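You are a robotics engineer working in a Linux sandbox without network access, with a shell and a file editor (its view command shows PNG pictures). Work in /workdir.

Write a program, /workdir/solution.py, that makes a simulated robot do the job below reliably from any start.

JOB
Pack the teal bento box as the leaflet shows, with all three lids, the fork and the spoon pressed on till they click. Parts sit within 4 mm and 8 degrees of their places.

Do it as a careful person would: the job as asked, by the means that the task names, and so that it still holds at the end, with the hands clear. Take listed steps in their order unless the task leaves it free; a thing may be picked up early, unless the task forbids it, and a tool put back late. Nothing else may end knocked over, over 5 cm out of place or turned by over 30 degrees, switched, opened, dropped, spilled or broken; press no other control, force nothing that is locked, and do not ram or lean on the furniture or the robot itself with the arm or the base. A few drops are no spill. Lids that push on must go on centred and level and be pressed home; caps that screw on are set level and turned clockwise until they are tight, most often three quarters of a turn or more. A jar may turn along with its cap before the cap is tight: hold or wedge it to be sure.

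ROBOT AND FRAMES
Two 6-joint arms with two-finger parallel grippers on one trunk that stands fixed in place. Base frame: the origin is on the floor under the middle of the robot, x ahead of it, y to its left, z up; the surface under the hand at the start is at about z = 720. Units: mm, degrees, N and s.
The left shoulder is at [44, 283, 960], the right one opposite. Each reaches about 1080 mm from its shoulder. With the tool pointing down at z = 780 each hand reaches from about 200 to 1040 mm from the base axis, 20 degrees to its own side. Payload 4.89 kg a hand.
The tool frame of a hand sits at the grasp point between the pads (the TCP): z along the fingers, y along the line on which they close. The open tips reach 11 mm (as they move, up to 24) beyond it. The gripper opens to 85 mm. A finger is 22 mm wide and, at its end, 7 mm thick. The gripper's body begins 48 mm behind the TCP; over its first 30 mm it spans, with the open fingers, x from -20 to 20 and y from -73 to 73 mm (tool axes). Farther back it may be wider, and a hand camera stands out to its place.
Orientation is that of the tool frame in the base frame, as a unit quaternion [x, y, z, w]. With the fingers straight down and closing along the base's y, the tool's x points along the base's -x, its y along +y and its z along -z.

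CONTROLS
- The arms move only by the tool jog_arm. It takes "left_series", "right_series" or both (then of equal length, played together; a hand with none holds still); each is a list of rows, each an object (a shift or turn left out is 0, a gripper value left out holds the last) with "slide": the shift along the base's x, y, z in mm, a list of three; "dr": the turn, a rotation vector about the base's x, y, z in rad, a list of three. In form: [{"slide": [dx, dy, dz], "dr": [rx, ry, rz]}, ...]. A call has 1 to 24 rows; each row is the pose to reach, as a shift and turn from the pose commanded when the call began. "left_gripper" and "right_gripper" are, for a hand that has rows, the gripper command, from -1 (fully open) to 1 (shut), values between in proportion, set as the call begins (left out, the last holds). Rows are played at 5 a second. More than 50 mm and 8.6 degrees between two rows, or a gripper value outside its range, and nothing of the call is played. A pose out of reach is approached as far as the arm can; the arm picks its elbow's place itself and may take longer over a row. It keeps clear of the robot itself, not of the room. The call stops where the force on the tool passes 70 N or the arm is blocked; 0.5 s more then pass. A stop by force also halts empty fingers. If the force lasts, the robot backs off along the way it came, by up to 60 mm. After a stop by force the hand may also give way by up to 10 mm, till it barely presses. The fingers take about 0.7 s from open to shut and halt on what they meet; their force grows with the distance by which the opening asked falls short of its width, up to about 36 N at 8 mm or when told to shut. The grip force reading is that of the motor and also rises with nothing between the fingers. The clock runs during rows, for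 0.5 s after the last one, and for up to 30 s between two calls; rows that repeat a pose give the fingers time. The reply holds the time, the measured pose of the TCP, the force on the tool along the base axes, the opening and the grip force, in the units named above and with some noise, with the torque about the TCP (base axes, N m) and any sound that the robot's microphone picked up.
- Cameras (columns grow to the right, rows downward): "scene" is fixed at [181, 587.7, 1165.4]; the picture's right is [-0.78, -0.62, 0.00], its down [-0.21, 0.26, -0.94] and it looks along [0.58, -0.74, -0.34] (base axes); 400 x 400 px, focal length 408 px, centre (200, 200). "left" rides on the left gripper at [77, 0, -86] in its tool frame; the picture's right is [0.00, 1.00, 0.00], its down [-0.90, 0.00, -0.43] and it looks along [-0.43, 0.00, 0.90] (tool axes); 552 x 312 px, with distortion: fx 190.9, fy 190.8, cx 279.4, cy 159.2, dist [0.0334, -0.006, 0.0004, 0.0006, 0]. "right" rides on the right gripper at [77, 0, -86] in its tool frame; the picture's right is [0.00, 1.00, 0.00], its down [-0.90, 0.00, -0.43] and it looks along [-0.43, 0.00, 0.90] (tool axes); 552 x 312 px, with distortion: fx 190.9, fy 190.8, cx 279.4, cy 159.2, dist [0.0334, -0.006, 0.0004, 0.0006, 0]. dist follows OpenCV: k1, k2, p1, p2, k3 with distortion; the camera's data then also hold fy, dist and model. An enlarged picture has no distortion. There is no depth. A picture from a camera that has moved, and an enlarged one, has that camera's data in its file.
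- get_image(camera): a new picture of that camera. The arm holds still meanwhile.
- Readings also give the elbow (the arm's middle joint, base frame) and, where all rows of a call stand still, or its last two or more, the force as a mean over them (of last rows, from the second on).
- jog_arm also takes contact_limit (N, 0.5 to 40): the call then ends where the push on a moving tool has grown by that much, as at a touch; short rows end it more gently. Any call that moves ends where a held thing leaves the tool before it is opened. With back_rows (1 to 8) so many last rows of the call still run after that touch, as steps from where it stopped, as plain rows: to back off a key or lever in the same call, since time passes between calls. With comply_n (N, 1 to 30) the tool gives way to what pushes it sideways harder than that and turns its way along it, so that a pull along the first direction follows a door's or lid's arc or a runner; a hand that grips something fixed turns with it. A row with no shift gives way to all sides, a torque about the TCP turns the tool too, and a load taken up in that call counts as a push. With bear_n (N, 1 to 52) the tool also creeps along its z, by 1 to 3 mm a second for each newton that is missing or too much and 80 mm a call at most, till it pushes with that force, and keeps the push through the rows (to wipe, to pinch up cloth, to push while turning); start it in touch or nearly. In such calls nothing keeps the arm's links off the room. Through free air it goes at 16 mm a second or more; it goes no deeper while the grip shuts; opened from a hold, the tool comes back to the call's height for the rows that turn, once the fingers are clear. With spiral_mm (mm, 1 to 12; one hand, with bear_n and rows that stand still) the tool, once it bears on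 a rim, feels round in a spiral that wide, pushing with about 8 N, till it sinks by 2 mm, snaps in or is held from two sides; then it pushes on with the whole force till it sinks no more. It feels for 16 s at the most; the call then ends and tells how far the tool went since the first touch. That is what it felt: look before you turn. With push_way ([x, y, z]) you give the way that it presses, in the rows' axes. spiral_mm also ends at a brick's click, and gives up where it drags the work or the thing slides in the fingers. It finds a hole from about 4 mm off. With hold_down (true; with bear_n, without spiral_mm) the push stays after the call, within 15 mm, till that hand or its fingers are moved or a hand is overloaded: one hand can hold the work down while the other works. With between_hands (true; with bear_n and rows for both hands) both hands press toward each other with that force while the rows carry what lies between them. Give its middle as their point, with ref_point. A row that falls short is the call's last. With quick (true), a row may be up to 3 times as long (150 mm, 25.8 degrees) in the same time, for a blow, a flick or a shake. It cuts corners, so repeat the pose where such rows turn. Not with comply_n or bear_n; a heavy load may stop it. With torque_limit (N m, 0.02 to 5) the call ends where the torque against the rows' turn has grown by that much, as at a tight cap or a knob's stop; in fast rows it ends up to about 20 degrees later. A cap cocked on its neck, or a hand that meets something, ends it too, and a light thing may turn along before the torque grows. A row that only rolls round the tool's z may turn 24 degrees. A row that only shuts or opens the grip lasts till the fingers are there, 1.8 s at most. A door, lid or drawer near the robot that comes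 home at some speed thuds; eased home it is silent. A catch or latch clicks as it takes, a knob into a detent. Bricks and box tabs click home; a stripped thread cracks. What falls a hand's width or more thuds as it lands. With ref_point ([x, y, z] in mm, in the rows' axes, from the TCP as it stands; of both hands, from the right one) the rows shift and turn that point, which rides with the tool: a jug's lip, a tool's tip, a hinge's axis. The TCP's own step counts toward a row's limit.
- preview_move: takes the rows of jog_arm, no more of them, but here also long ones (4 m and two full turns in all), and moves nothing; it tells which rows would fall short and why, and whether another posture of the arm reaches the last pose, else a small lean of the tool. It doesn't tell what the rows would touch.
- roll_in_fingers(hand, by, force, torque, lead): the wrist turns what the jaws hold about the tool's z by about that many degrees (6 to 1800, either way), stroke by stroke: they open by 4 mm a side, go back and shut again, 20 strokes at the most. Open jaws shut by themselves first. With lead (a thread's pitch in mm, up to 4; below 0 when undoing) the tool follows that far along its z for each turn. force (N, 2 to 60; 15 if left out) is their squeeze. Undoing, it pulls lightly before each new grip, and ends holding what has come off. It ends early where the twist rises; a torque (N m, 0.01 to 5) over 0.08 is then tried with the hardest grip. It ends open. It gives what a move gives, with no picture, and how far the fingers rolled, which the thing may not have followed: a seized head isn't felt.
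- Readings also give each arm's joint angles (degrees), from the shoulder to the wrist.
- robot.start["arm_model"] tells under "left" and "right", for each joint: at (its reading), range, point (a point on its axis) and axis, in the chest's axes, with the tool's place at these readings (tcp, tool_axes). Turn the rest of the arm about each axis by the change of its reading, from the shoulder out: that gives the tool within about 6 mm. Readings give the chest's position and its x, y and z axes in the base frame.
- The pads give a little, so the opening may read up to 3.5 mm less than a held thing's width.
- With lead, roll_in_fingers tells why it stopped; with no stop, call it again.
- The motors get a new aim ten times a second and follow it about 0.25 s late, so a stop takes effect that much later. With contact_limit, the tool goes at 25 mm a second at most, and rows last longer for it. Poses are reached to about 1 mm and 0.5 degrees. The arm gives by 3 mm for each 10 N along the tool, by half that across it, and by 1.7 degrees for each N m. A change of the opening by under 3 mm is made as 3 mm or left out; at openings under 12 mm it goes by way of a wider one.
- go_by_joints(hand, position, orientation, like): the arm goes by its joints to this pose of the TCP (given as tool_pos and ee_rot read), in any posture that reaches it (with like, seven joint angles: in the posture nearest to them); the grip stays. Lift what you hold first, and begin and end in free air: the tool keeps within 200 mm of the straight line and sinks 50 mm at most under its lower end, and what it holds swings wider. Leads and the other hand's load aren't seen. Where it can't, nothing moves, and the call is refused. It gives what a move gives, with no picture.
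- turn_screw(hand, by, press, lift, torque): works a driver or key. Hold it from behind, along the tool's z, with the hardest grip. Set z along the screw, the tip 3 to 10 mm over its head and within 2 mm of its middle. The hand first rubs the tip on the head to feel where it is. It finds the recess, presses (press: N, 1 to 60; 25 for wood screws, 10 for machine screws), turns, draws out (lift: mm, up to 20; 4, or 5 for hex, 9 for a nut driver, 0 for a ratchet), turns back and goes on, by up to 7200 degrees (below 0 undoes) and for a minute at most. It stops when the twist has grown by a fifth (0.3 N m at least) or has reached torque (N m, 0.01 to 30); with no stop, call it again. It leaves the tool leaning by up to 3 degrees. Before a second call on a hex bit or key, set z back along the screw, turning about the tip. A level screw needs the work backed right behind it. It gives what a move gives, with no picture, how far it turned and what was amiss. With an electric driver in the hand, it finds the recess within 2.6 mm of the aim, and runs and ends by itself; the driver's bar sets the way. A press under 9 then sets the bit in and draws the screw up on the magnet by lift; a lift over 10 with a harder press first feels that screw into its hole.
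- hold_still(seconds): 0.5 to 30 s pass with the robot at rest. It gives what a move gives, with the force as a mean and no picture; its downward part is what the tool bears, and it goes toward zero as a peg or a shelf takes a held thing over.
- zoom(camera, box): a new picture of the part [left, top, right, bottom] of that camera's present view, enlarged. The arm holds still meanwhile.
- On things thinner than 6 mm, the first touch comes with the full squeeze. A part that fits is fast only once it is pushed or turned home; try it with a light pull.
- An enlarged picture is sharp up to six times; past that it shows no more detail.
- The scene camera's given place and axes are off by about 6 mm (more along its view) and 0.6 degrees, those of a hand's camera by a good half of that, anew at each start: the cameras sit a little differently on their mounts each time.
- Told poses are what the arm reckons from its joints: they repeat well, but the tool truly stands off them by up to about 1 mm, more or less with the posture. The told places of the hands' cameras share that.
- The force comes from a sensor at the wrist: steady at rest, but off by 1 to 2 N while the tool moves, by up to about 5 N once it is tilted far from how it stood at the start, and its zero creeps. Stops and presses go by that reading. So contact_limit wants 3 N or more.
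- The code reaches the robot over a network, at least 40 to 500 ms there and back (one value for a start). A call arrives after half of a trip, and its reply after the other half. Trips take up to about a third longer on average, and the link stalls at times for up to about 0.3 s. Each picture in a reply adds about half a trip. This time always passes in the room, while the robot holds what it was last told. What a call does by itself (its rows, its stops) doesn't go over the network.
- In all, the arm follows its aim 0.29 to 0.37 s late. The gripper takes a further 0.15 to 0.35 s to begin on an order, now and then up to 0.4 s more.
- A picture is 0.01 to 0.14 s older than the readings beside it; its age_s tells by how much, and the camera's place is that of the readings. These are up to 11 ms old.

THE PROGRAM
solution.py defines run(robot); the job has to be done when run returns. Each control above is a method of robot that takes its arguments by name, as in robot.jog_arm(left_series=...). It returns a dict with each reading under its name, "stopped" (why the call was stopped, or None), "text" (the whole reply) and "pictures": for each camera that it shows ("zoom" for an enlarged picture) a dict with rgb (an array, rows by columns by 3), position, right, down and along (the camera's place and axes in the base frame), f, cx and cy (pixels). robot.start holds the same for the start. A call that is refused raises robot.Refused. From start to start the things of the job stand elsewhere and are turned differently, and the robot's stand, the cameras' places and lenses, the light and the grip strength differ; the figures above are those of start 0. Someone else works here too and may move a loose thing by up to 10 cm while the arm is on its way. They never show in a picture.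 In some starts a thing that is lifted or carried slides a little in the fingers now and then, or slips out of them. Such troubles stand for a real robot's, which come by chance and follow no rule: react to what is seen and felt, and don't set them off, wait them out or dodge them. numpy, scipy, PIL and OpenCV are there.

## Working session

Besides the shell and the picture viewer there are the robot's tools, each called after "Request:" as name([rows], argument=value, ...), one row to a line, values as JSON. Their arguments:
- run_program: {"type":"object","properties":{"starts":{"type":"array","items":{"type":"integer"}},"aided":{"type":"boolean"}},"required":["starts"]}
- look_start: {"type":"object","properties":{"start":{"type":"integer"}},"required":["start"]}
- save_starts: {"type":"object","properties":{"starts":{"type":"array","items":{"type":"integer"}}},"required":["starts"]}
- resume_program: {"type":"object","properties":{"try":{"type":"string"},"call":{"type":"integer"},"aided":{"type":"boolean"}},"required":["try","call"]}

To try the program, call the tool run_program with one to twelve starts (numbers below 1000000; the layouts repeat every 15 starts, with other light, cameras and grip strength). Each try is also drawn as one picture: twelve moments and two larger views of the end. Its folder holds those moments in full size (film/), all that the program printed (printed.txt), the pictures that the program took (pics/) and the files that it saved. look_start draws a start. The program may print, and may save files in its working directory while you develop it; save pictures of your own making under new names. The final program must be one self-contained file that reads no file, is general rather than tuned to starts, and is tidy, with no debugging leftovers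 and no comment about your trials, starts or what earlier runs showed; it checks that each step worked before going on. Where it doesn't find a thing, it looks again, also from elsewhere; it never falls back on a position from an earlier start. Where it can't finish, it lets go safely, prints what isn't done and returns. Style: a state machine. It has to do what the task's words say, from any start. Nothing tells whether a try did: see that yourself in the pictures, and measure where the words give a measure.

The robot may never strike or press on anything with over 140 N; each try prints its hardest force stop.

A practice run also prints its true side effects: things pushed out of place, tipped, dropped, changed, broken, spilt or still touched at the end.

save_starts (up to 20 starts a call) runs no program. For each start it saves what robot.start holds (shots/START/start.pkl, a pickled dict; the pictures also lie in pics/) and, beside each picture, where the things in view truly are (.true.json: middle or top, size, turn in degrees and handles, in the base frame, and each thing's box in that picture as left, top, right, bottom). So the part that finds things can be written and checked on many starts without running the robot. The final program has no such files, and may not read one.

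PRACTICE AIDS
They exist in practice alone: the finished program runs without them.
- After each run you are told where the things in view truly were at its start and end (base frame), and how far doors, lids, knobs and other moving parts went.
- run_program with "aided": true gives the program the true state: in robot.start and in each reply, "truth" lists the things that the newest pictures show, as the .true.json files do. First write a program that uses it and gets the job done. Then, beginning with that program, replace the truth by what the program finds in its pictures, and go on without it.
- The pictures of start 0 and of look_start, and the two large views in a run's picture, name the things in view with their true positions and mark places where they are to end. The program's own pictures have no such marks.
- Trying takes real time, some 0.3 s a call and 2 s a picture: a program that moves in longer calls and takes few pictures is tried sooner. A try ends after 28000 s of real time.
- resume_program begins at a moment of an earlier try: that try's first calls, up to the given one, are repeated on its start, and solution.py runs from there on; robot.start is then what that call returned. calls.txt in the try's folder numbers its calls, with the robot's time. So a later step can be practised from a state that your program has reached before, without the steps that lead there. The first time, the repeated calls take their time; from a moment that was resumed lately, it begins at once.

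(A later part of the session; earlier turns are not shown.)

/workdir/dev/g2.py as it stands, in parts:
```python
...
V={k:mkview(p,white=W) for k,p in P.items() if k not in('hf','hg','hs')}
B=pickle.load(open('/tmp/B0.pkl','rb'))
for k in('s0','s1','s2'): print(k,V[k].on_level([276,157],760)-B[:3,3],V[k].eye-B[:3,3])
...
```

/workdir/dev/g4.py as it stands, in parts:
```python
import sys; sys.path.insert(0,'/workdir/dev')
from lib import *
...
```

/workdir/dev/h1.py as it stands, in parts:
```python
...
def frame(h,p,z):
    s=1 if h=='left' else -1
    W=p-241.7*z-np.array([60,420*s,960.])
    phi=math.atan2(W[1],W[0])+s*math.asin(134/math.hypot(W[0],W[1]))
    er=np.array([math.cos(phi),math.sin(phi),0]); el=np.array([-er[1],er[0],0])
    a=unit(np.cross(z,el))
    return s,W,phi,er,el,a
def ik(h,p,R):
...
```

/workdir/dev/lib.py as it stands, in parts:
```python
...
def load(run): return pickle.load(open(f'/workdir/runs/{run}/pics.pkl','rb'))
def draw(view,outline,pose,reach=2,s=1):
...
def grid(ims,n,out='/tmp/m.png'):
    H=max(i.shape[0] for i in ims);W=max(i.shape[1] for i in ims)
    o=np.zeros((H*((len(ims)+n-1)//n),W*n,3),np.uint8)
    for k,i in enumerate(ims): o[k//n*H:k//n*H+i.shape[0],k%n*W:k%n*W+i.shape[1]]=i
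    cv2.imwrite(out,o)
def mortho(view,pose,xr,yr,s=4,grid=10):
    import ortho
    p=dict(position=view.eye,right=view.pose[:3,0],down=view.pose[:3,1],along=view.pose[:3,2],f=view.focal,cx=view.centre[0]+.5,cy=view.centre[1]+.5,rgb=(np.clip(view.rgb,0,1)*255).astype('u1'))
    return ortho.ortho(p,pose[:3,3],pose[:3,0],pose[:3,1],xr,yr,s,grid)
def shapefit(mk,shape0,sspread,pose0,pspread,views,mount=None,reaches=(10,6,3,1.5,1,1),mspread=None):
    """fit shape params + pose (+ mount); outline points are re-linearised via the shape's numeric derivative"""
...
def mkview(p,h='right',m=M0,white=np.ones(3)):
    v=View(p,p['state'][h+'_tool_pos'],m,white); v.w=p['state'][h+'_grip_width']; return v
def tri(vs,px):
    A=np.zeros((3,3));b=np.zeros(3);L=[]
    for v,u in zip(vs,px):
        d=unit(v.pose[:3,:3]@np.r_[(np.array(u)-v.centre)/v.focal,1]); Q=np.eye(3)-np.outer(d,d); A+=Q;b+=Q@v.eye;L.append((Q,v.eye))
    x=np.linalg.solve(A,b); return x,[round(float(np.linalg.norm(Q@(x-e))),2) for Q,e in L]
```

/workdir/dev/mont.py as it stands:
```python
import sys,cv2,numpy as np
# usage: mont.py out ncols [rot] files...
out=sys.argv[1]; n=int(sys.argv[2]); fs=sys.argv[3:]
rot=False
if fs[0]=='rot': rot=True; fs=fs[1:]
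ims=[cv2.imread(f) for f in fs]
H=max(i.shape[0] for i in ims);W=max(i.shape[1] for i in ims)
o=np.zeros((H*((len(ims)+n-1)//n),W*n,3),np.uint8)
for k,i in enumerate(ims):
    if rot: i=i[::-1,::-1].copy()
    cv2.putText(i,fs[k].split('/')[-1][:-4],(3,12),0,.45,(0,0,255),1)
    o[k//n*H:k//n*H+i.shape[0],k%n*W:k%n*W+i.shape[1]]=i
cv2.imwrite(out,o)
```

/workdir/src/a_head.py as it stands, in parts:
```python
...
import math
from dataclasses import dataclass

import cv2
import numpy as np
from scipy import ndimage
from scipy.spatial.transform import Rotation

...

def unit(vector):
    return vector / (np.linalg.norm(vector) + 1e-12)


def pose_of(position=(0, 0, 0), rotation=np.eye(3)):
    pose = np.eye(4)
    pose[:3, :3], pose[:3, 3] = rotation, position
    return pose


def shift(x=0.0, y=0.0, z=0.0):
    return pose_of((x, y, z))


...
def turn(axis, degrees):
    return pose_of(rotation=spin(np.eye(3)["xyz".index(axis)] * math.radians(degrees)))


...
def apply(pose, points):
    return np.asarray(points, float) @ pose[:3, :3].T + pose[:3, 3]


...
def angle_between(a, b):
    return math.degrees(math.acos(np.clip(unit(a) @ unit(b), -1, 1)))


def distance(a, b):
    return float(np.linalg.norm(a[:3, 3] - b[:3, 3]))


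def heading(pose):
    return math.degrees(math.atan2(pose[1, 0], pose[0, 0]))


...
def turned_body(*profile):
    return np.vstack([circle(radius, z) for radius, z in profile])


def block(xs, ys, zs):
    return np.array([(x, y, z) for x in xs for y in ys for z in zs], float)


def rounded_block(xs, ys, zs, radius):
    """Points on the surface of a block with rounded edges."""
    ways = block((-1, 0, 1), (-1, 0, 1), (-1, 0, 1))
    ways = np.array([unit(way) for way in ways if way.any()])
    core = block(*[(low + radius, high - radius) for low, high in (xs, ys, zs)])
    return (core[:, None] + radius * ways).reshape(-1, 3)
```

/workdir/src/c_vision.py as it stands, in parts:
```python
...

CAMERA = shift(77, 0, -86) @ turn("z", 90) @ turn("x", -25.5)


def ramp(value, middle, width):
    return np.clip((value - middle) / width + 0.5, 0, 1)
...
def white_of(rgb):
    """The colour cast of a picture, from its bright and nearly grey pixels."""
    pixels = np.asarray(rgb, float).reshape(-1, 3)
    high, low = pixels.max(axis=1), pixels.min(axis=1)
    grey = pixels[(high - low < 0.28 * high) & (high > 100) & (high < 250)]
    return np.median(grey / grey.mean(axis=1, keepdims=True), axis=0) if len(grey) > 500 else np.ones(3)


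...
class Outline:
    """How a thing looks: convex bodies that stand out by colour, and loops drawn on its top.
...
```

Request:
run_program(starts=[0])

```text
start 0: the program ran to its end; ended at 116 s after 70 calls; force stops 0; side effects: none; picture: runs/013_start0/film.png
truly, at the start (base frame, mm): green box divider middle [817.0, 215.0, 747.0], turned -90.0 degrees; green box divider middle [817.0, 180.0, 747.0], turned -90.0 degrees; tofu spread pot middle [937.0, 151.0, 739.0], turned 167.0 degrees; pepper spread pot middle [895.0, 61.0, 743.0], turned -179.0 degrees; green broccoli cup middle [699.0, 211.0, 747.0], turned -168.0 degrees; yellow carrot cup middle [817.0, -12.0, 747.0], turned -21.0 degrees; pinwheel wrap middle [652.0, 137.0, 742.0], turned 86.0 degrees; red food pick middle [606.0, -187.0, 735.0], turned 97.0 degrees; pinwheel wrap middle [631.0, 55.0, 742.0], turned 63.0 degrees; red food pick middle [699.0, 17.0, 735.0], turned 34.0 degrees; blue ice pack middle [664.0, -265.0, 738.0], turned -104.0 degrees; purple pot lid middle [795.0, 101.0, 734.0], turned -39.0 degrees; purple pot lid middle [622.0, -41.0, 734.0], turned -10.0 degrees; green bento lid middle [825.0, -448.0, 746.0], turned 83.0 degrees; orange lunch fork middle [697.0, -456.0, 741.0], turned -90.0 degrees; pink lunch spoon middle [637.0, -456.0, 741.0], turned -90.0 degrees
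truly, at the end (base frame, mm): green box divider middle [817.0, 215.0, 747.0], turned -90.0 degrees; green box divider middle [817.0, 180.0, 747.0], turned -90.0 degrees; tofu spread pot middle [937.0, 151.0, 739.0], turned 167.0 degrees; pepper spread pot middle [895.0, 61.0, 743.0], turned -179.0 degrees; green broccoli cup middle [699.0, 211.0, 747.0], turned -168.0 degrees; yellow carrot cup middle [817.0, -12.0, 747.0], turned -21.0 degrees; pinwheel wrap middle [652.0, 137.0, 742.0], turned 86.0 degrees; red food pick middle [606.0, -188.0, 735.0], turned 97.0 degrees; pinwheel wrap middle [631.0, 55.0, 742.0], turned 63.0 degrees; red food pick middle [698.0, 17.0, 735.0], turned 34.0 degrees; blue ice pack middle [664.0, -265.0, 738.0], turned -104.0 degrees; purple pot lid middle [795.0, 101.0, 734.0], turned -39.0 degrees; purple pot lid middle [622.0, -41.0, 734.0], turned -10.0 degrees; green bento lid middle [825.0, -448.0, 746.0], turned 83.0 degrees; orange lunch fork middle [697.0, -456.0, 741.0], turned -90.0 degrees; red pusher middle [692.0, 390.0, 763.0], turned -90.0 degrees
```

```bash
cd /workdir && python dev/mont.py /tmp/m2.png 3 rot runs/013_start0/{a0,a1,a2,h0,h1,o0,o1,w0,w1,u1,v1,t1,y1,i1,d1}.png
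```

```text
(no output)
```

View /tmp/m2.png

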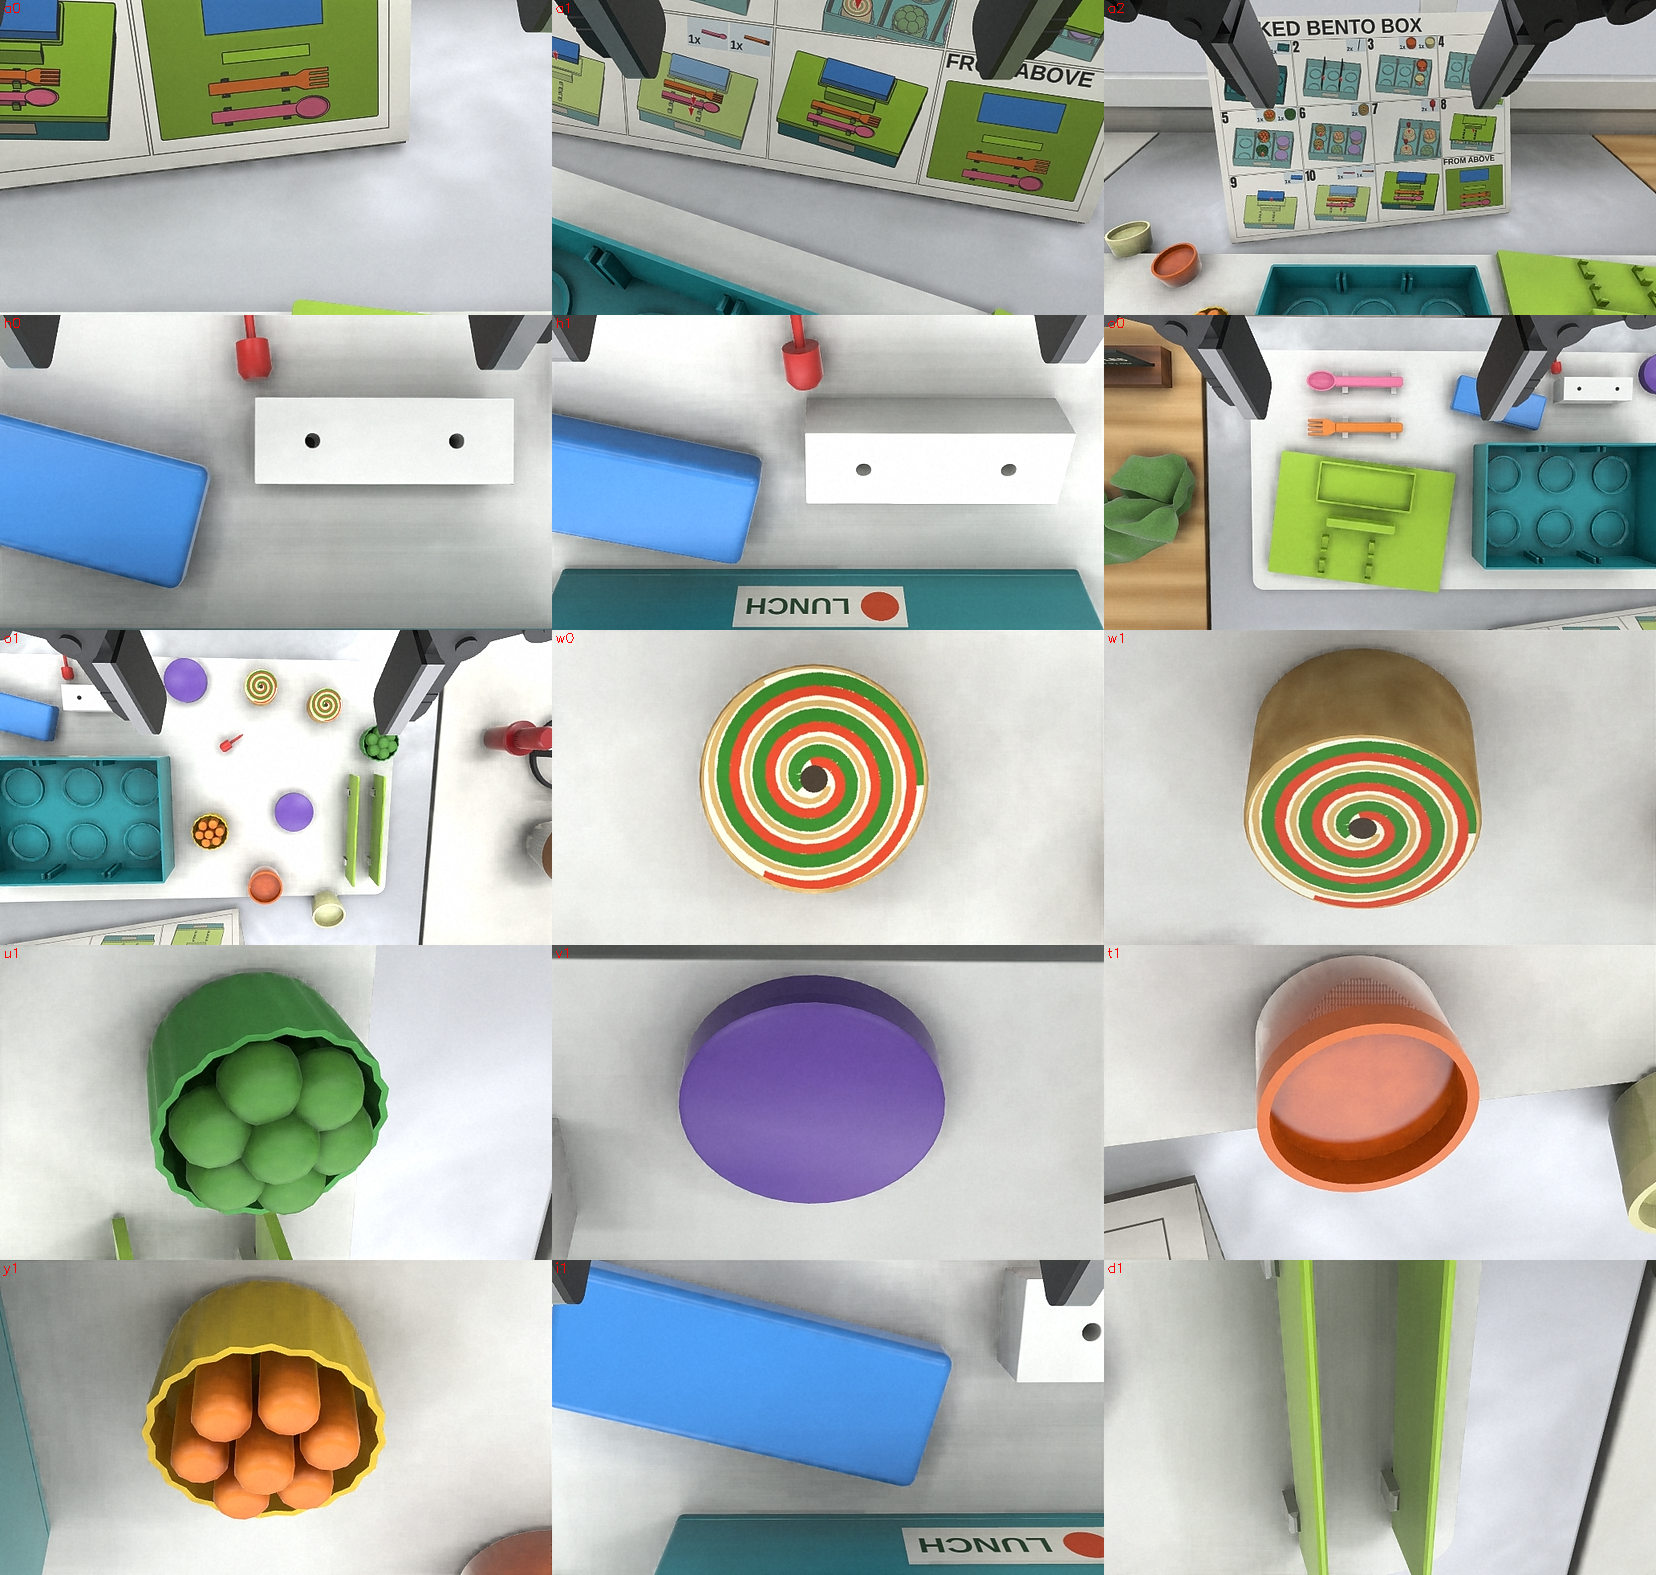

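```bash
cd /workdir && cat > dev/g5.py <<'E'
import sys; sys.path.insert(0,'/workdir/dev')
from lib import *
P=load('013_start0'); W=white_of(P['o1']['rgb'])
V={k:mkview(p,white=W) for k,p in P.items()}
B=pickle.load(open('/tmp/B0.pkl','rb'))
vs=lambda s:[V[k] for k in s.split()]
PS=[5,5,.01,1e-5,1e-5,1e-5]
def rep(n,po,sh,r): print(n,po[:3,3],round(heading(po),1),sh,np.round(r,2))
ims=[]
def go(n,mk,s0,p0,ks,ps=PS,ss=None):
    po,sh,_,r=shapefit(mk,s0,ss or [2]*len(s0),p0,ps,vs(ks),reaches=(3,2,1.5,1,1,.7)); rep(n,po,sh,r)
    ims.append(draw(vs(ks)[-1],mk(*sh),po,1))
go('wrap',lambda a,b,h:Outline(('warm',),[turned_body((a,0),(b,h))]),[21,21,26],shift(631,55,729),'w0 w1')
go('broc',lambda a,b,h:Outline(('green',),[turned_body((a,0),(b,h))]),[20,23.5,28],shift(699,211,729),'u0 u1')
go('carr',lambda a,b,h:Outline(('yellow',),[turned_body((a,0),(b,h))]),[20,23.5,28],shift(817,-12,729),'y0 y1')
go('plid',lambda a,b,h:Outline(('purple',),[turned_body((a,0),(b,h))]),[27,27,10],shift(622,-41,729),'v0 v1')
go('pot',lambda a,b,h,z:Outline(('pepper',),[turned_body((a,z),(b,h))]),[23.5,23.5,28,22],shift(895,61,729),'t0 t1')
go('ice',lambda a,b,h,r:Outline(('blue',),[rounded_block((-a,a),(-b,b),(0,h),r)]),[60,23,18,3],shift(664,-265,729)@turn('z',-104),'i0 i1 h0 h1',[5,5,.01,1e-5,1e-5,.05])
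# holder corners (unrotated picture coordinates)
u=lambda x,y:(551-x,314-y)
for a,b in(((255,83),(254,118)),((513,84),(523,118)),((255,168),(254,188)),((513,169),(505,188)),((312,125),(311,154)),((456,126),(456,154))):
    x,e=tri(vs('h0 h1'),[u(*a),u(*b)]); print('holder',x-B[:3,3],e)
im=P['a0']['rgb'][::-1,::-1,::-1]
im=cv2.resize(P['a1']['rgb'][::-1,::-1,::-1][40:240,350:],None,fx=2.5,fy=2.5)
ims.append(cv2.resize(P['a0']['rgb'][::-1,::-1,::-1][:160,130:410],None,fx=1.95,fy=1.95))
ims.append(mortho(V['o0'],B,(-260,260),(-470,-160),1.06,20))
ims.append(mortho(V['o1'],B,(-260,260),(160,470),1.06,20))
grid(ims,3)
E
python dev/g5.py
```

```text
wrap [630.87  55.45 729.  ] -0.0 [20.72 20.96 25.31] [  0.07 378.   381.  ]
broc [698.47 211.49 729.  ] -0.0 [20.44 24.07 25.26] [  0.23 373.   376.  ]
carr [816.74 -11.17 729.  ] -0.0 [20.24 24.01 25.41] [  0.21 357.   378.  ]
plid [621.88 -40.47 729.  ] 0.0 [26.89 26.84  8.88] [  0.03 408.   408.  ]
pot [894.63  61.77 729.  ] 0.0 [22.83 23.46 28.52 21.  ] [  0.02 311.   346.  ]
ice [ 663.88 -264.73  729.  ] -104.2 [60.04 22.86 17.68  3.17] [  0.11 654.   665.  ]
holder [-164.72   -4.82   23.2 ] [0.11, 0.11]
holder [-164.7    84.83   22.82] [0.14, 0.14]
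holder [-135.22   -4.97   23.74] [0.14, 0.14]
holder [-135.1    84.94   23.29] [0.02, 0.02]
holder [-150.18   14.82   23.5 ] [0.08, 0.08]
holder [-150.     64.96   23.07] [0.1, 0.1]
```

View /tmp/m.png

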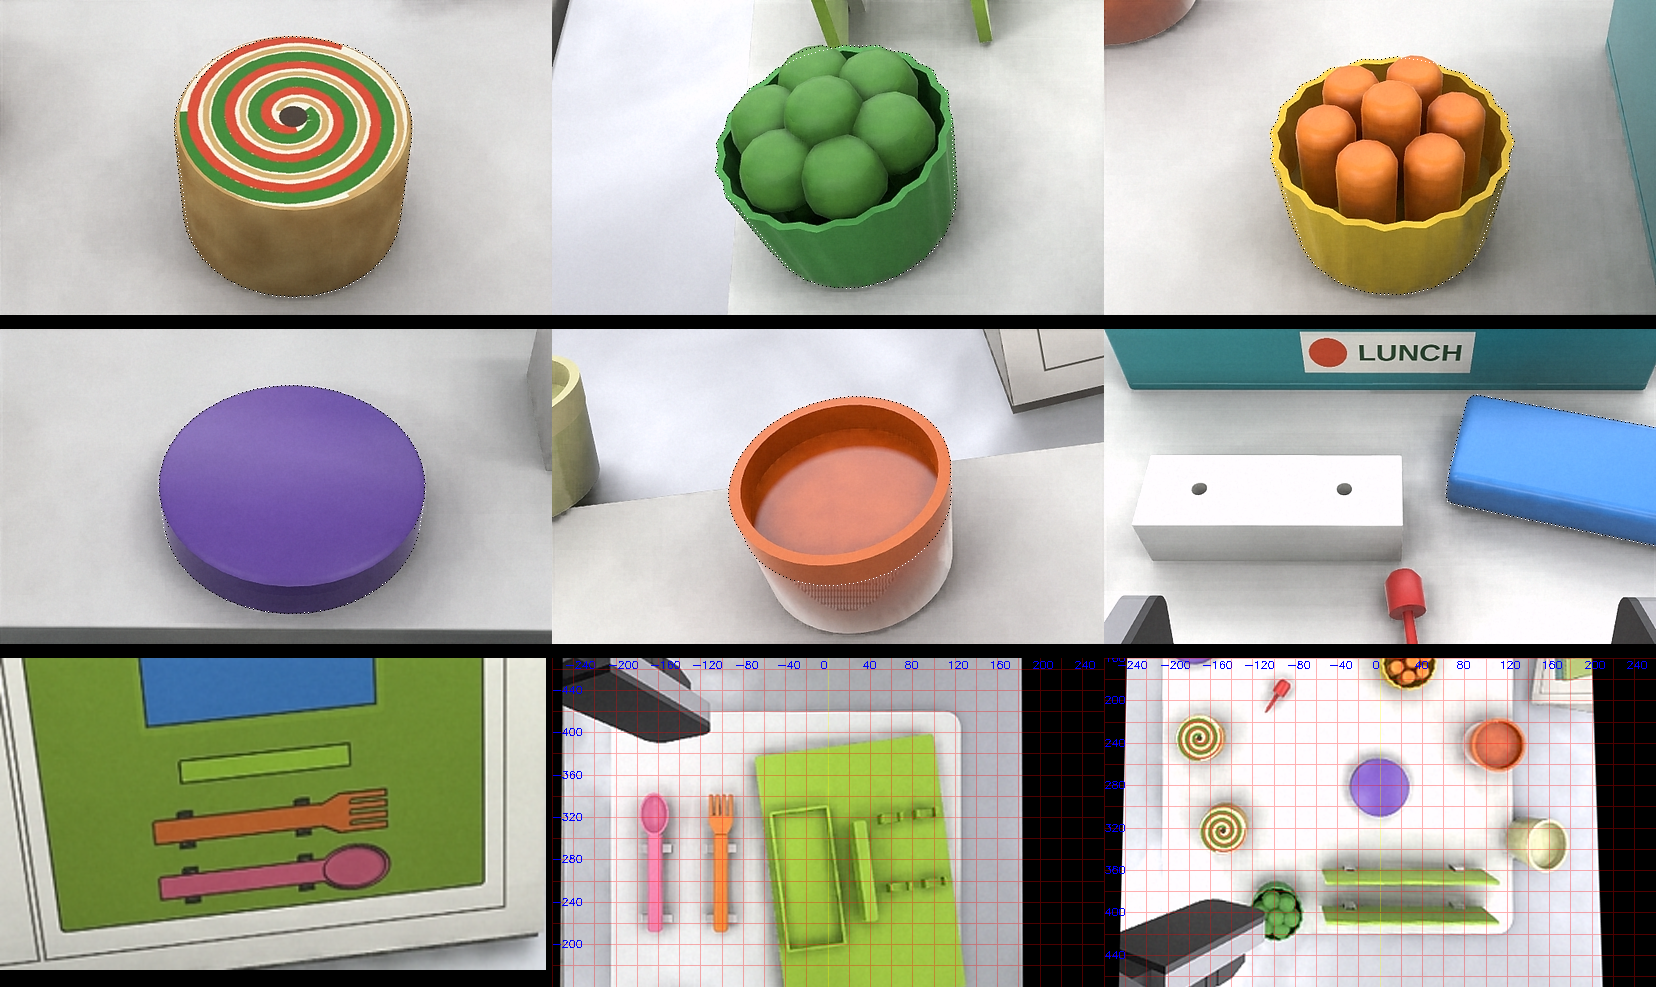

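```bash
cd /workdir && cat > dev/g6.py <<'E'
import sys; sys.path.insert(0,'/workdir/dev')
from lib import *
P=load('013_start0')
im=np.ascontiguousarray(P['a0']['rgb'][::-1,::-1,::-1])
f=lambda x,y:(130+(x+.5)/1.95-.5,(y-658+.5)/1.95-.5)
src=np.array([f(61,931),f(485,882),f(146,726),f(377,704),f(179,762),f(350,744),f(181,783),f(351,764)],'f4')
dst=np.array([(118,-83),(-118,-83),(60,27),(-60,27),(45,6),(-45,6),(45,-6),(-45,-6)],'f4')
d=(np.array([130,40])-dst)*5
H,_=cv2.findHomography(src,d.astype('f4'))
print(cv2.perspectiveTransform(src[None],H)[0]-d)
o=cv2.warpPerspective(im,H,(1300,650),flags=cv2.INTER_CUBIC)
for y in(-63,-18,0,46,63): o[:,int((130-y)*5)]=(0,0,255)
for x in(-64,-32,0): o[int((40-x)*5)]=(0,0,255)
cv2.imwrite('/tmp/m.png',o)
Q=load('008_start0'); W=white_of(Q['b4']['rgb'])
vs=[mkview(Q[k],white=W) for k in('p0','p1')]
def mk(r,h,r2,c,s,t,rt): return Outline(('red',),[turned_body((r,35-h),(r,35-c),(r2,35)),turned_body((rt,0),(s,t),(s,35-h+1))])
p0=shift(606,-187,735.3)@turn('z',7)@turn('y',88)@shift(z=-17.5)
for yaw in(7,187):
  p0=shift(606,-187,735.3)@turn('z',yaw)@turn('y',88)@shift(z=-17.5)
  po,sh,_,r=shapefit(mk,[6.5,14,4.5,2.5,1.75,6,.6],[1,2,1,1,1,2,.5],p0,[3,3,3,.1,.1,.1],vs,reaches=(3,3,2,1.5,1,1,.7,.5,.5))
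  print(apply(po,[0,0,17.5]),po[:3,2],sh,r)
E
python dev/g6.py
```

```text
[[ 0.76  0.76]
 [-0.42  0.74]
 [ 0.14  0.19]
 [ 0.88  3.31]
 [-0.65  0.74]
 [ 0.06 -0.17]
 [-1.08 -1.18]
 [ 0.31 -4.39]]
[ 605.72 -186.51  735.21] [0.99 0.12 0.  ] [ 6.3  13.69  4.44  2.65  1.74  5.59  0.64] (np.float64(0.09341361001531641), 305, 305)
[ 606.15 -186.39  738.52] [-0.99 -0.11  0.11] [ 6.6  14.28  4.36  2.5   1.68  6.    0.61] (np.float64(0.07995761295201619), 41, 299)
```

View /tmp/m.png

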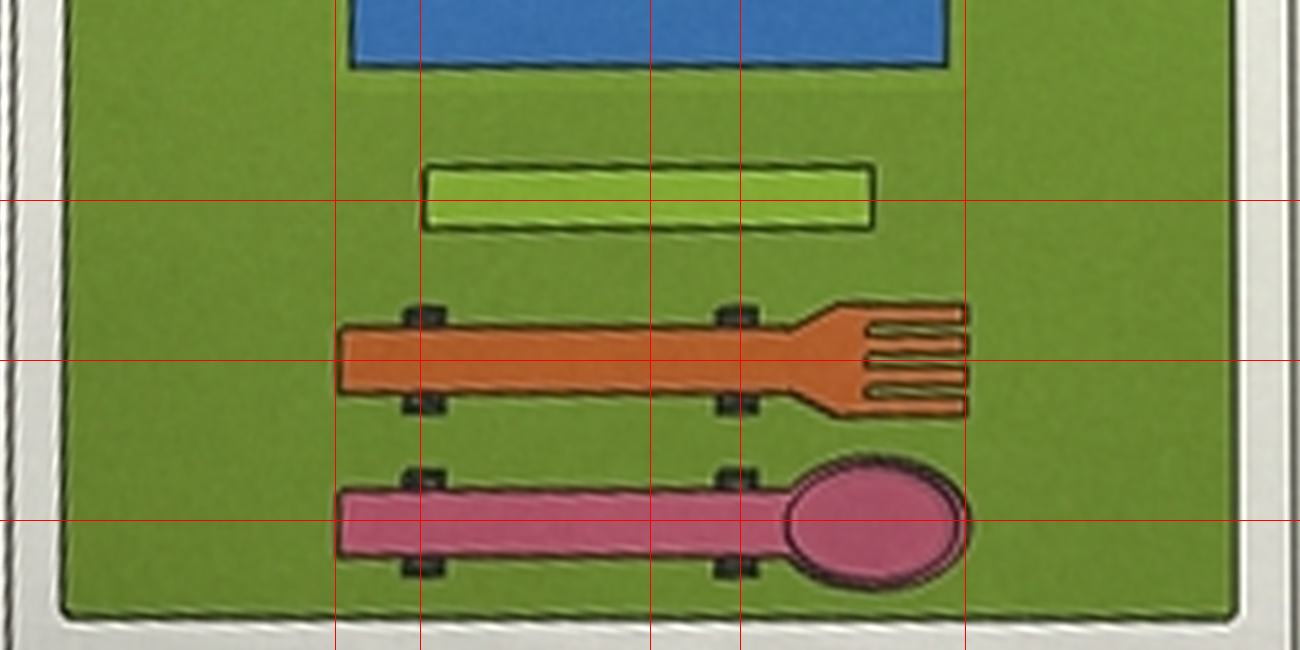

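```bash
cd /workdir
cat > dev/g7.py <<'E'
import sys; sys.path.insert(0,'/workdir/dev')
from lib import *
for s in range(15):
    S=pickle.load(open(f'shots/{s}/start.pkl','rb'))
    print(s,S['chest position'],S['left_tool_pos'],S['right_tool_pos'],S['right_ee_rot'])
print(S.keys()); print(S['arm_model']['right'])
ims=[]
for s in (0,3,6,9,10,13):
    P=load(f'009_start{s}');T=pickle.load(open(f'runs/009_start{s}/truth.pkl','rb'))
    f=[t for t in T if 'fork' in t['name']][0]['centre']; B=shift(f[0]+100,f[1]+276,720)
    o=None
    for k in('rs0','rs1','rs2','ls0','ls1','ls2'):
        v=mkview(P[k],{'r':'right','l':'left'}[k[0]],np.zeros(7)); im=mortho(v,B@turn('z',-90)@turn('x',180),(-520,520),(-330,330),.8,0)
        o=im if o is None else np.where((o.sum(2,keepdims=True)==0)|((im.sum(2,keepdims=True)>0)&(o.max(2,keepdims=True)<90)),im,o)
    for x in(140,200): o[int((330-x)*.8)]=(0,0,255)
    ims.append(o)
grid(ims,2)
E
python dev/g7.py
```

```text
0 [0.0, -0.0, 960.1] [597.7, 221.3, 1069.6] [651.1, -297.1, 977.8] [-0.001, 1.0, 0.0, 0.0]
1 [-0.1, 0.0, 960.0] [531.9, 177.3, 1022.6] [503.0, -246.6, 1046.6] [0.0, 1.0, 0.0, 0.0]
2 [0.1, -0.1, 959.9] [638.0, 392.8, 1001.8] [573.0, -224.2, 984.8] [0.0, 1.0, 0.0, 0.0]
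3 [0.1, 0.0, 959.9] [654.8, 356.6, 1031.2] [721.2, -341.4, 995.9] [0.0, 1.0, 0.0, 0.0]
4 [0.2, 0.0, 959.9] [612.8, 380.7, 974.7] [700.5, -272.4, 1016.2] [0.0, 1.0, 0.0, 0.0]
5 [0.1, -0.0, 960.0] [664.6, 281.5, 982.4] [638.1, -218.0, 1021.1] [0.0, 1.0, 0.0, 0.001]
6 [-0.0, -0.1, 959.9] [680.9, 260.6, 984.7] [667.6, -408.6, 1029.5] [0.001, 1.0, 0.0, 0.0]
7 [-0.1, -0.2, 959.9] [665.9, 214.9, 994.8] [634.2, -318.9, 1029.5] [-0.001, 1.0, 0.0, 0.001]
8 [0.1, -0.1, 960.1] [543.1, 303.2, 999.9] [542.7, -140.5, 1028.1] [0.0, 1.0, 0.0, 0.0]
9 [-0.1, 0.1, 960.0] [632.3, 470.0, 972.9] [550.7, -103.9, 976.2] [0.0, 1.0, 0.0, 0.0]
10 [0.0, -0.1, 960.1] [624.7, 414.1, 993.6] [634.8, -166.7, 1055.0] [0.0, 1.0, 0.0, -0.001]
11 [-0.1, 0.1, 960.0] [692.2, 221.8, 1001.9] [594.1, -312.0, 1053.4] [-0.001, 1.0, -0.001, 0.0]
12 [0.0, 0.0, 959.8] [639.9, 350.2, 1017.1] [641.7, -253.1, 1000.8] [0.0, 1.0, 0.0, 0.0]
13 [0.1, 0.0, 959.9] [699.3, 370.1, 1048.2] [531.9, -176.3, 1036.4] [0.0, 1.0, 0.0, 0.0]
14 [0.0, 0.1, 960.1] [498.6, 408.7, 1041.4] [640.3, -135.5, 977.2] [-0.001, 1.0, 0.0, 0.0]
dict_keys(['stopped', 'text', 't', 'left_tool_pos', 'left_ee_rot', 'left_contact_force', 'left_torque', 'left_grip_width', 'left_grasp_force', 'left_joint angles', 'left_elbow', 'right_tool_pos', 'right_ee_rot', 'right_contact_force', 'right_torque', 'right_grip_width', 'right_grasp_force', 'right_joint angles', 'right_elbow', 'chest position', 'chest axes', 'pictures', 'arm_model'])
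{'at': [14.11, 22.59, 0.0, 87.3, 109.89, 89.96, 14.06], 'range': [[-170.0, 170.0], [-95.0, 112.0], [0.0, 0.0], [2.0, 164.0], [-66.0, 273.0], [-170.0, 170.0], [-175.0, 175.0]], 'point': [[60.0, -420.0, 0.0], [26.4, -286.2, 0.0], [26.4, -286.2, 0.0], [216.6, -373.4, 392.4], [574.1, -283.6, 259.0], [543.2, -160.4, 259.0], [640.1, -136.0, 159.0]], 'axis': [[0.0, 0.0, 1.0], [-0.2438, 0.9698, 0.0], [0.0, 0.0, 0.0], [-0.2438, 0.9698, 0.0], [0.2438, -0.9698, 0.0], [-0.9698, -0.2438, 0.0], [-0.0001, 0.0006, -1.0]], 'slides': [False, False, False, False, False, False, False], 'tcp': [640.1, -135.9, 17.0], 'tool_axes': [[-1.0, -0.0008, 0.0001], [-0.0008, 1.0, 0.0006], [-0.0001, 0.0006, -1.0]]}
```

View /tmp/m.png

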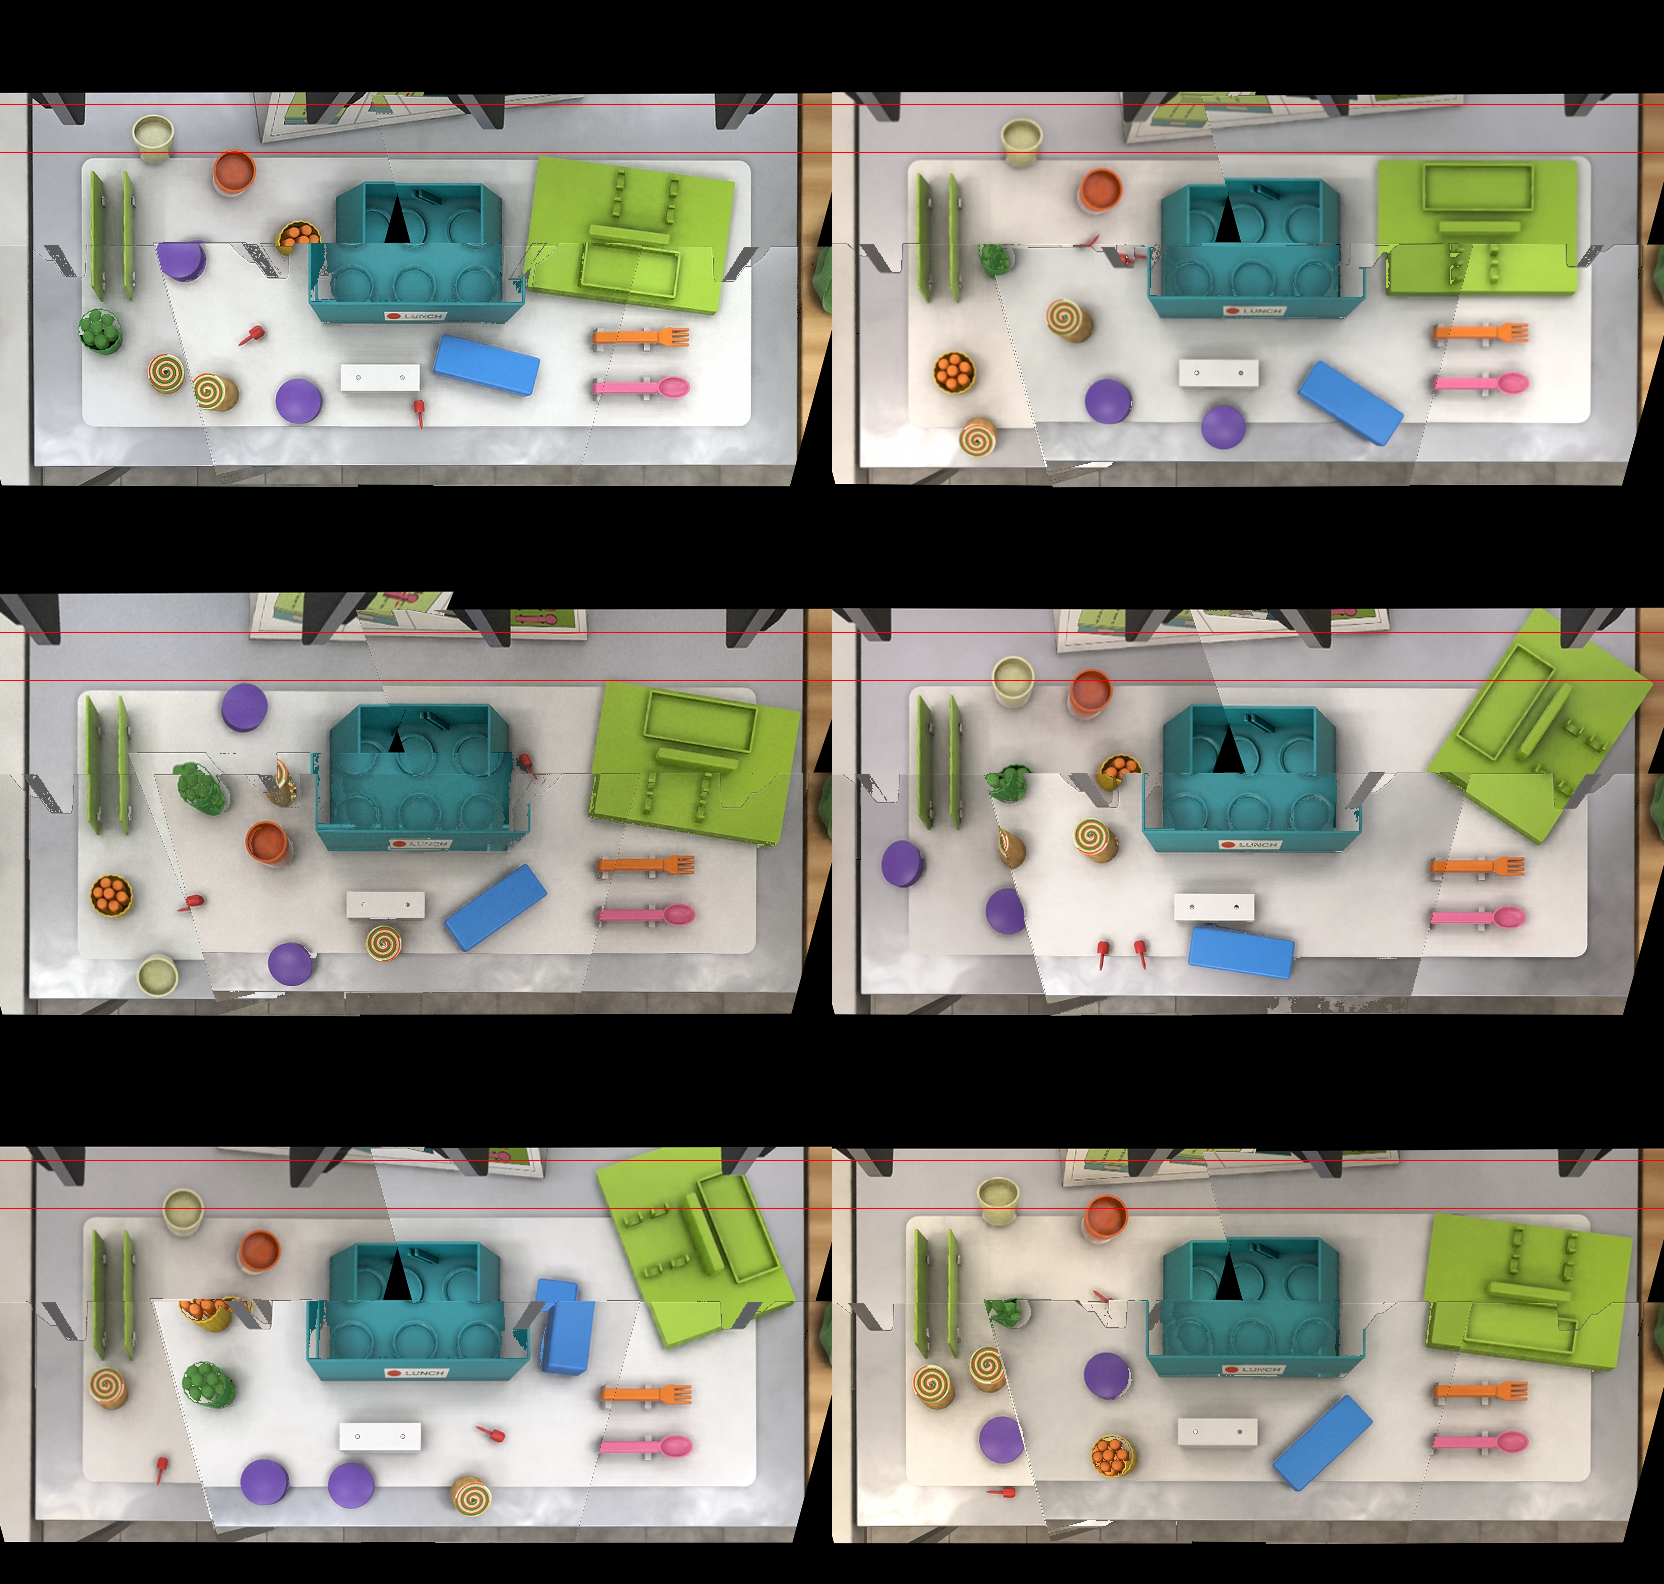

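```bash
cd /workdir && python - <<'E'
s=open('src/a_head.py').read()
s=s.replace('''def unit(vector):
    return vector / (np.linalg.norm(vector) + 1e-12)
''','''def unit(vectors):
    return vectors / (np.linalg.norm(vectors, axis=-1, keepdims=True) + 1e-12)
''')
s=s.replace("from scipy import ndimage\n","")
s=s.replace('''def rounded_block(''','''def shell(xs, ys, zs, step):
    """Points all over the surface of a block."""
    ticks = [np.linspace(low, high, math.ceil(abs(high - low) / step) + 1) for low, high in (xs, ys, zs)]
    faces = [block(xs, *ticks[1:]), block(ticks[0], ys, ticks[2]), block(*ticks[:2], zs)]
    return np.unique(np.vstack(faces), axis=0)


def rectangle(xs, ys, z):
    return block(xs, ys, (z,))[[0, 1, 3, 2]]


def rounded_block(''')
s=s.replace("ways = np.array([unit(way) for way in ways if way.any()])","ways = unit(ways[ways.any(axis=1)])")
open('src/a_head.py','w').write(s)
E
cat > src/b_robot.py <<'E'


# ---------------------------------------------------------------------------------------------
# The robot's build
# ---------------------------------------------------------------------------------------------

SHOULDER = np.array([60.0, 420.0, 960.0])
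ARM_LENGTH, WRIST_OFFSET, WRIST_LINK, TOOL_LENGTH = 817.0, 134.0, 100.0, 241.7
ROLL_LIMIT = 166.0
FULLY_OPEN = 85.0
DOWN = turn("y", 180)
CAMERA = shift(77, 0, -86) @ turn("z", 90) @ turn("x", -25.5)


def wrist_of(side, positions, axes):
    """The wrist's middle, its link's direction, its sideways direction and the reach to spare."""
    shoulder = SHOULDER * (1, side, 1)
    wrist = positions - TOOL_LENGTH * axes
    x, y, _ = np.moveaxis(wrist - shoulder, -1, 0)
    swing = np.arctan2(y, x) + side * np.arcsin(np.minimum(WRIST_OFFSET / np.hypot(x, y), 1))
    across = side * np.stack([-np.sin(swing), np.cos(swing), 0 * swing], axis=-1)
    link = side * unit(np.cross(axes, across))
    span = np.linalg.norm(wrist - WRIST_LINK * link + WRIST_OFFSET * across - shoulder, axis=-1)
    return wrist, link, across, ARM_LENGTH - span


def spare_reach(side, poses):
    return wrist_of(side, poses[..., :3, 3], poses[..., :3, 2])[3]


def roll_of(side, poses):
    """The angle of the last joint."""
    link = wrist_of(side, poses[..., :3, 3], poses[..., :3, 2])[1]
    back = -poses[..., :3, 0]
    return np.degrees(np.arctan2(np.sum(back * np.cross(link, poses[..., :3, 2]), -1), np.sum(back * link, -1)))


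def with_roll(side, position, axis, roll):
    link = wrist_of(side, position, axis)[1]
    x = -link * math.cos(math.radians(roll)) - np.cross(link, axis) * math.sin(math.radians(roll))
    return pose_of(position, np.column_stack([x, np.cross(axis, x), axis]))


def straight_path(side, start, end, step=40.0):
    """Rows along a straight line; the last joint turns the way that its range allows."""
    rolls = roll_of(side, start), roll_of(side, end)
    length = distance(start, end)
    angle = angle_between(start[:3, 2], end[:3, 2]) + abs(rolls[1] - rolls[0]) + length / 8
    count = max(1, math.ceil(length / step), math.ceil(angle / 8))
    rows = []
    for share in np.arange(1, count + 1) / count:
        mixed = start + share * (end - start)
        rows.append(with_roll(side, mixed[:3, 3], unit(mixed[:3, 2]), rolls[0] + share * (rolls[1] - rolls[0])))
    return rows


def tip_of(width):
    """How far the fingertips reach beyond the TCP at this opening."""
    return 23.8 - 53.5 * (1 - math.sqrt(1 - ((width / 2 - 5) / 57.15) ** 2))


def pad_face(width):
    """The outline (x, z) of a pad."""
    arc = np.linspace(0, math.pi / 2, 5)
    corner = np.column_stack([6.4 + 4.6 * np.cos(arc), tip_of(width) - 4.6 + 4.6 * np.sin(arc)])
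    half = np.vstack([[11, tip_of(width) - 37.5], corner])
    return np.vstack([half, half[::-1] * (-1, 1)])


def finger_bodies(width):
    """The two pads, then their backings, then the knuckles."""
    tip, inner = tip_of(width), width / 2 + 0.2
    pad = np.array([(x, y, z) for x, z in pad_face(width) for y in (inner, inner + 6.7)])
    backing = block((-7.5, 7.5), (inner + 6.7, inner + 13), (tip - 45, tip - 6.5))
    knuckle = block((-19, 19), (inner, inner + 32), (tip - 65, tip - 40))
    return [body * (1, side, 1) for body in (pad, backing, knuckle) for side in (1, -1)]


@cache
def gripper_points(width):
    """Points all over the gripper and its camera, in the tool frame."""
    tip, inner = tip_of(width), width / 2 + 0.2
    face = np.vstack([pad_face(width), block((-11, 11), (0,), np.arange(tip - 35, tip - 4, 4))[:, ::2],
                      [(x, tip) for x in (-3, 0, 3)]])
    finger = np.vstack([[(x, y, z) for x, z in face for y in (inner, inner + 3.3, inner + 6.7)],
                        shell((-7.5, 7.5), (inner + 10, inner + 13), (tip - 43, tip - 6.5), 5),
                        shell((-21, 21), (inner, inner + 34), (tip - 51, tip - 43), 8)])
    return np.vstack([finger, finger * (1, -1, 1), shell((-23, 23), (-72, 72), (-80, -48), 16),
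                      shell((-61, -32), (-25, 25), (-125, -83), 15), shell((58, 102), (-24, 24), (-120, -82), 15),
                      turned_body(*[(44, z) for z in (-100, -130, -165, -200)])[::3]])


def robot_points(side, poses, width):
    """Points all over the gripper and under the wrist, for each of many tool poses."""
    gripper = gripper_points(round(width)) @ np.swapaxes(poses[:, :3, :3], 1, 2) + poses[:, None, :3, 3]
    wrist, link, across, _ = wrist_of(side, poses[:, :3, 3], poses[:, :3, 2])
    joints = [wrist + 20 * link] + [wrist - WRIST_LINK * link + out * across for out in (0, 70, 140)]
    bowl = turned_body((60, 0), (45, -40), (20, -57))[::6]
    return np.concatenate([gripper] + [joint[:, None] + bowl for joint in joints], axis=1)
E
python - <<'E'
s=open('/workdir/src/a_head.py').read()
s=s.replace("from dataclasses import dataclass\n","from dataclasses import dataclass\nfrom functools import cache\n")
open('/workdir/src/a_head.py','w').write(s.rstrip('\n')+'\n')
s=open('/workdir/src/c_vision.py').read()
s=s.replace('CAMERA = shift(77, 0, -86) @ turn("z", 90) @ turn("x", -25.5)\n\n\n','')
open('/workdir/src/c_vision.py','w').write(s)
E
python - <<'E'
import sys; sys.path.insert(0,'/workdir/dev')
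from lib import *
import h1
P=load('013_start0')
for k,p in list(P.items())[::4]:
    T=mkview(p).tool
    print(k,h1.ik('right',T[:3,3],T[:3,:3]),spare_reach(-1,T),roll_of(-1,T),p['state']['right_joint angles'], abs(with_roll(-1,T[:3,3],T[:3,2],roll_of(-1,T))-T).max())
P=load('011_start2')
for k in('lb1','lb3'):
    p=P[k];T=mkview(p,'left').tool
    print(k,h1.ik('left',T[:3,3],T[:3,:3]),spare_reach(1,T),roll_of(1,T),p['state']['left_joint angles'], abs(with_roll(1,T[:3,3],T[:3,2],roll_of(1,T))-T).max())
print(gripper_points(40).shape)
E
```

```text
a0 (array([ -3.08,  49.74,  55.95, 115.27,  90.28,  -2.82]), 95.30202060157399) 95.30202060147417 2.8164386893634927 [-3.1, 49.7, 0.0, 55.9, 115.1, 89.7, -2.9] 9.999778782798785e-13
h1 (array([  19.28,   48.94,  134.33,  243.55,   72.84, -170.64]), 498.491759913323) 498.49175991330634 170.64293827486884 [19.3, 48.8, 0.0, 134.4, 243.4, 107.1, -170.6] 1.0464962230116726e-12
w0 (array([  35.53,   39.39,   97.82,  158.56,   75.48, -147.18]), 279.46454621170506) 279.46454621160626 147.17729165527032 [35.5, 39.3, 0.0, 97.8, 158.4, 104.4, -147.2] 1.0327294575063206e-12
v0 (array([  28.23,   33.19,  110.86,  166.92,   77.96, -154.01]), 352.64123307993975) 352.6412330798426 154.014607586902 [28.2, 33.1, 0.0, 110.9, 166.8, 102.0, -154.1] 1.0224043833773067e-12
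y0 (array([  24.24,   47.91,   83.3 ,  162.15,   76.99, -159.59]), 206.12520502939947) 206.12520502930943 159.58871428679154 [24.2, 47.9, 0.0, 83.3, 162.0, 103.0, -159.6] 1.0262901639634947e-12
d0 (array([  32.23,   56.08,   76.31,  180.5 ,   85.52, -139.7 ]), 174.23575288655275) 174.23575288648897 139.69752801766495 [32.2, 56.0, 0.0, 76.3, 180.4, 94.4, -139.7] 8.999467837611519e-13
lb1 (array([ 21.99,  57.48,  26.48,  80.06,  84.2 , -57.39]), 21.67244982159866) 21.67244982150669 -57.385183784373005 [22.0, 57.6, 0.0, 26.3, 79.9, 95.8, -57.4] 9.880984919163893e-13
lb3 (array([ 20.49,  35.02,  86.98, 141.71,  93.43,  -8.73]), 223.85851156801834) 223.85851156791875 -8.733231966000615 [20.5, 35.0, 0.0, 87.0, 141.7, 86.6, -8.8] 8.6897156137411e-13
(788, 3)
```

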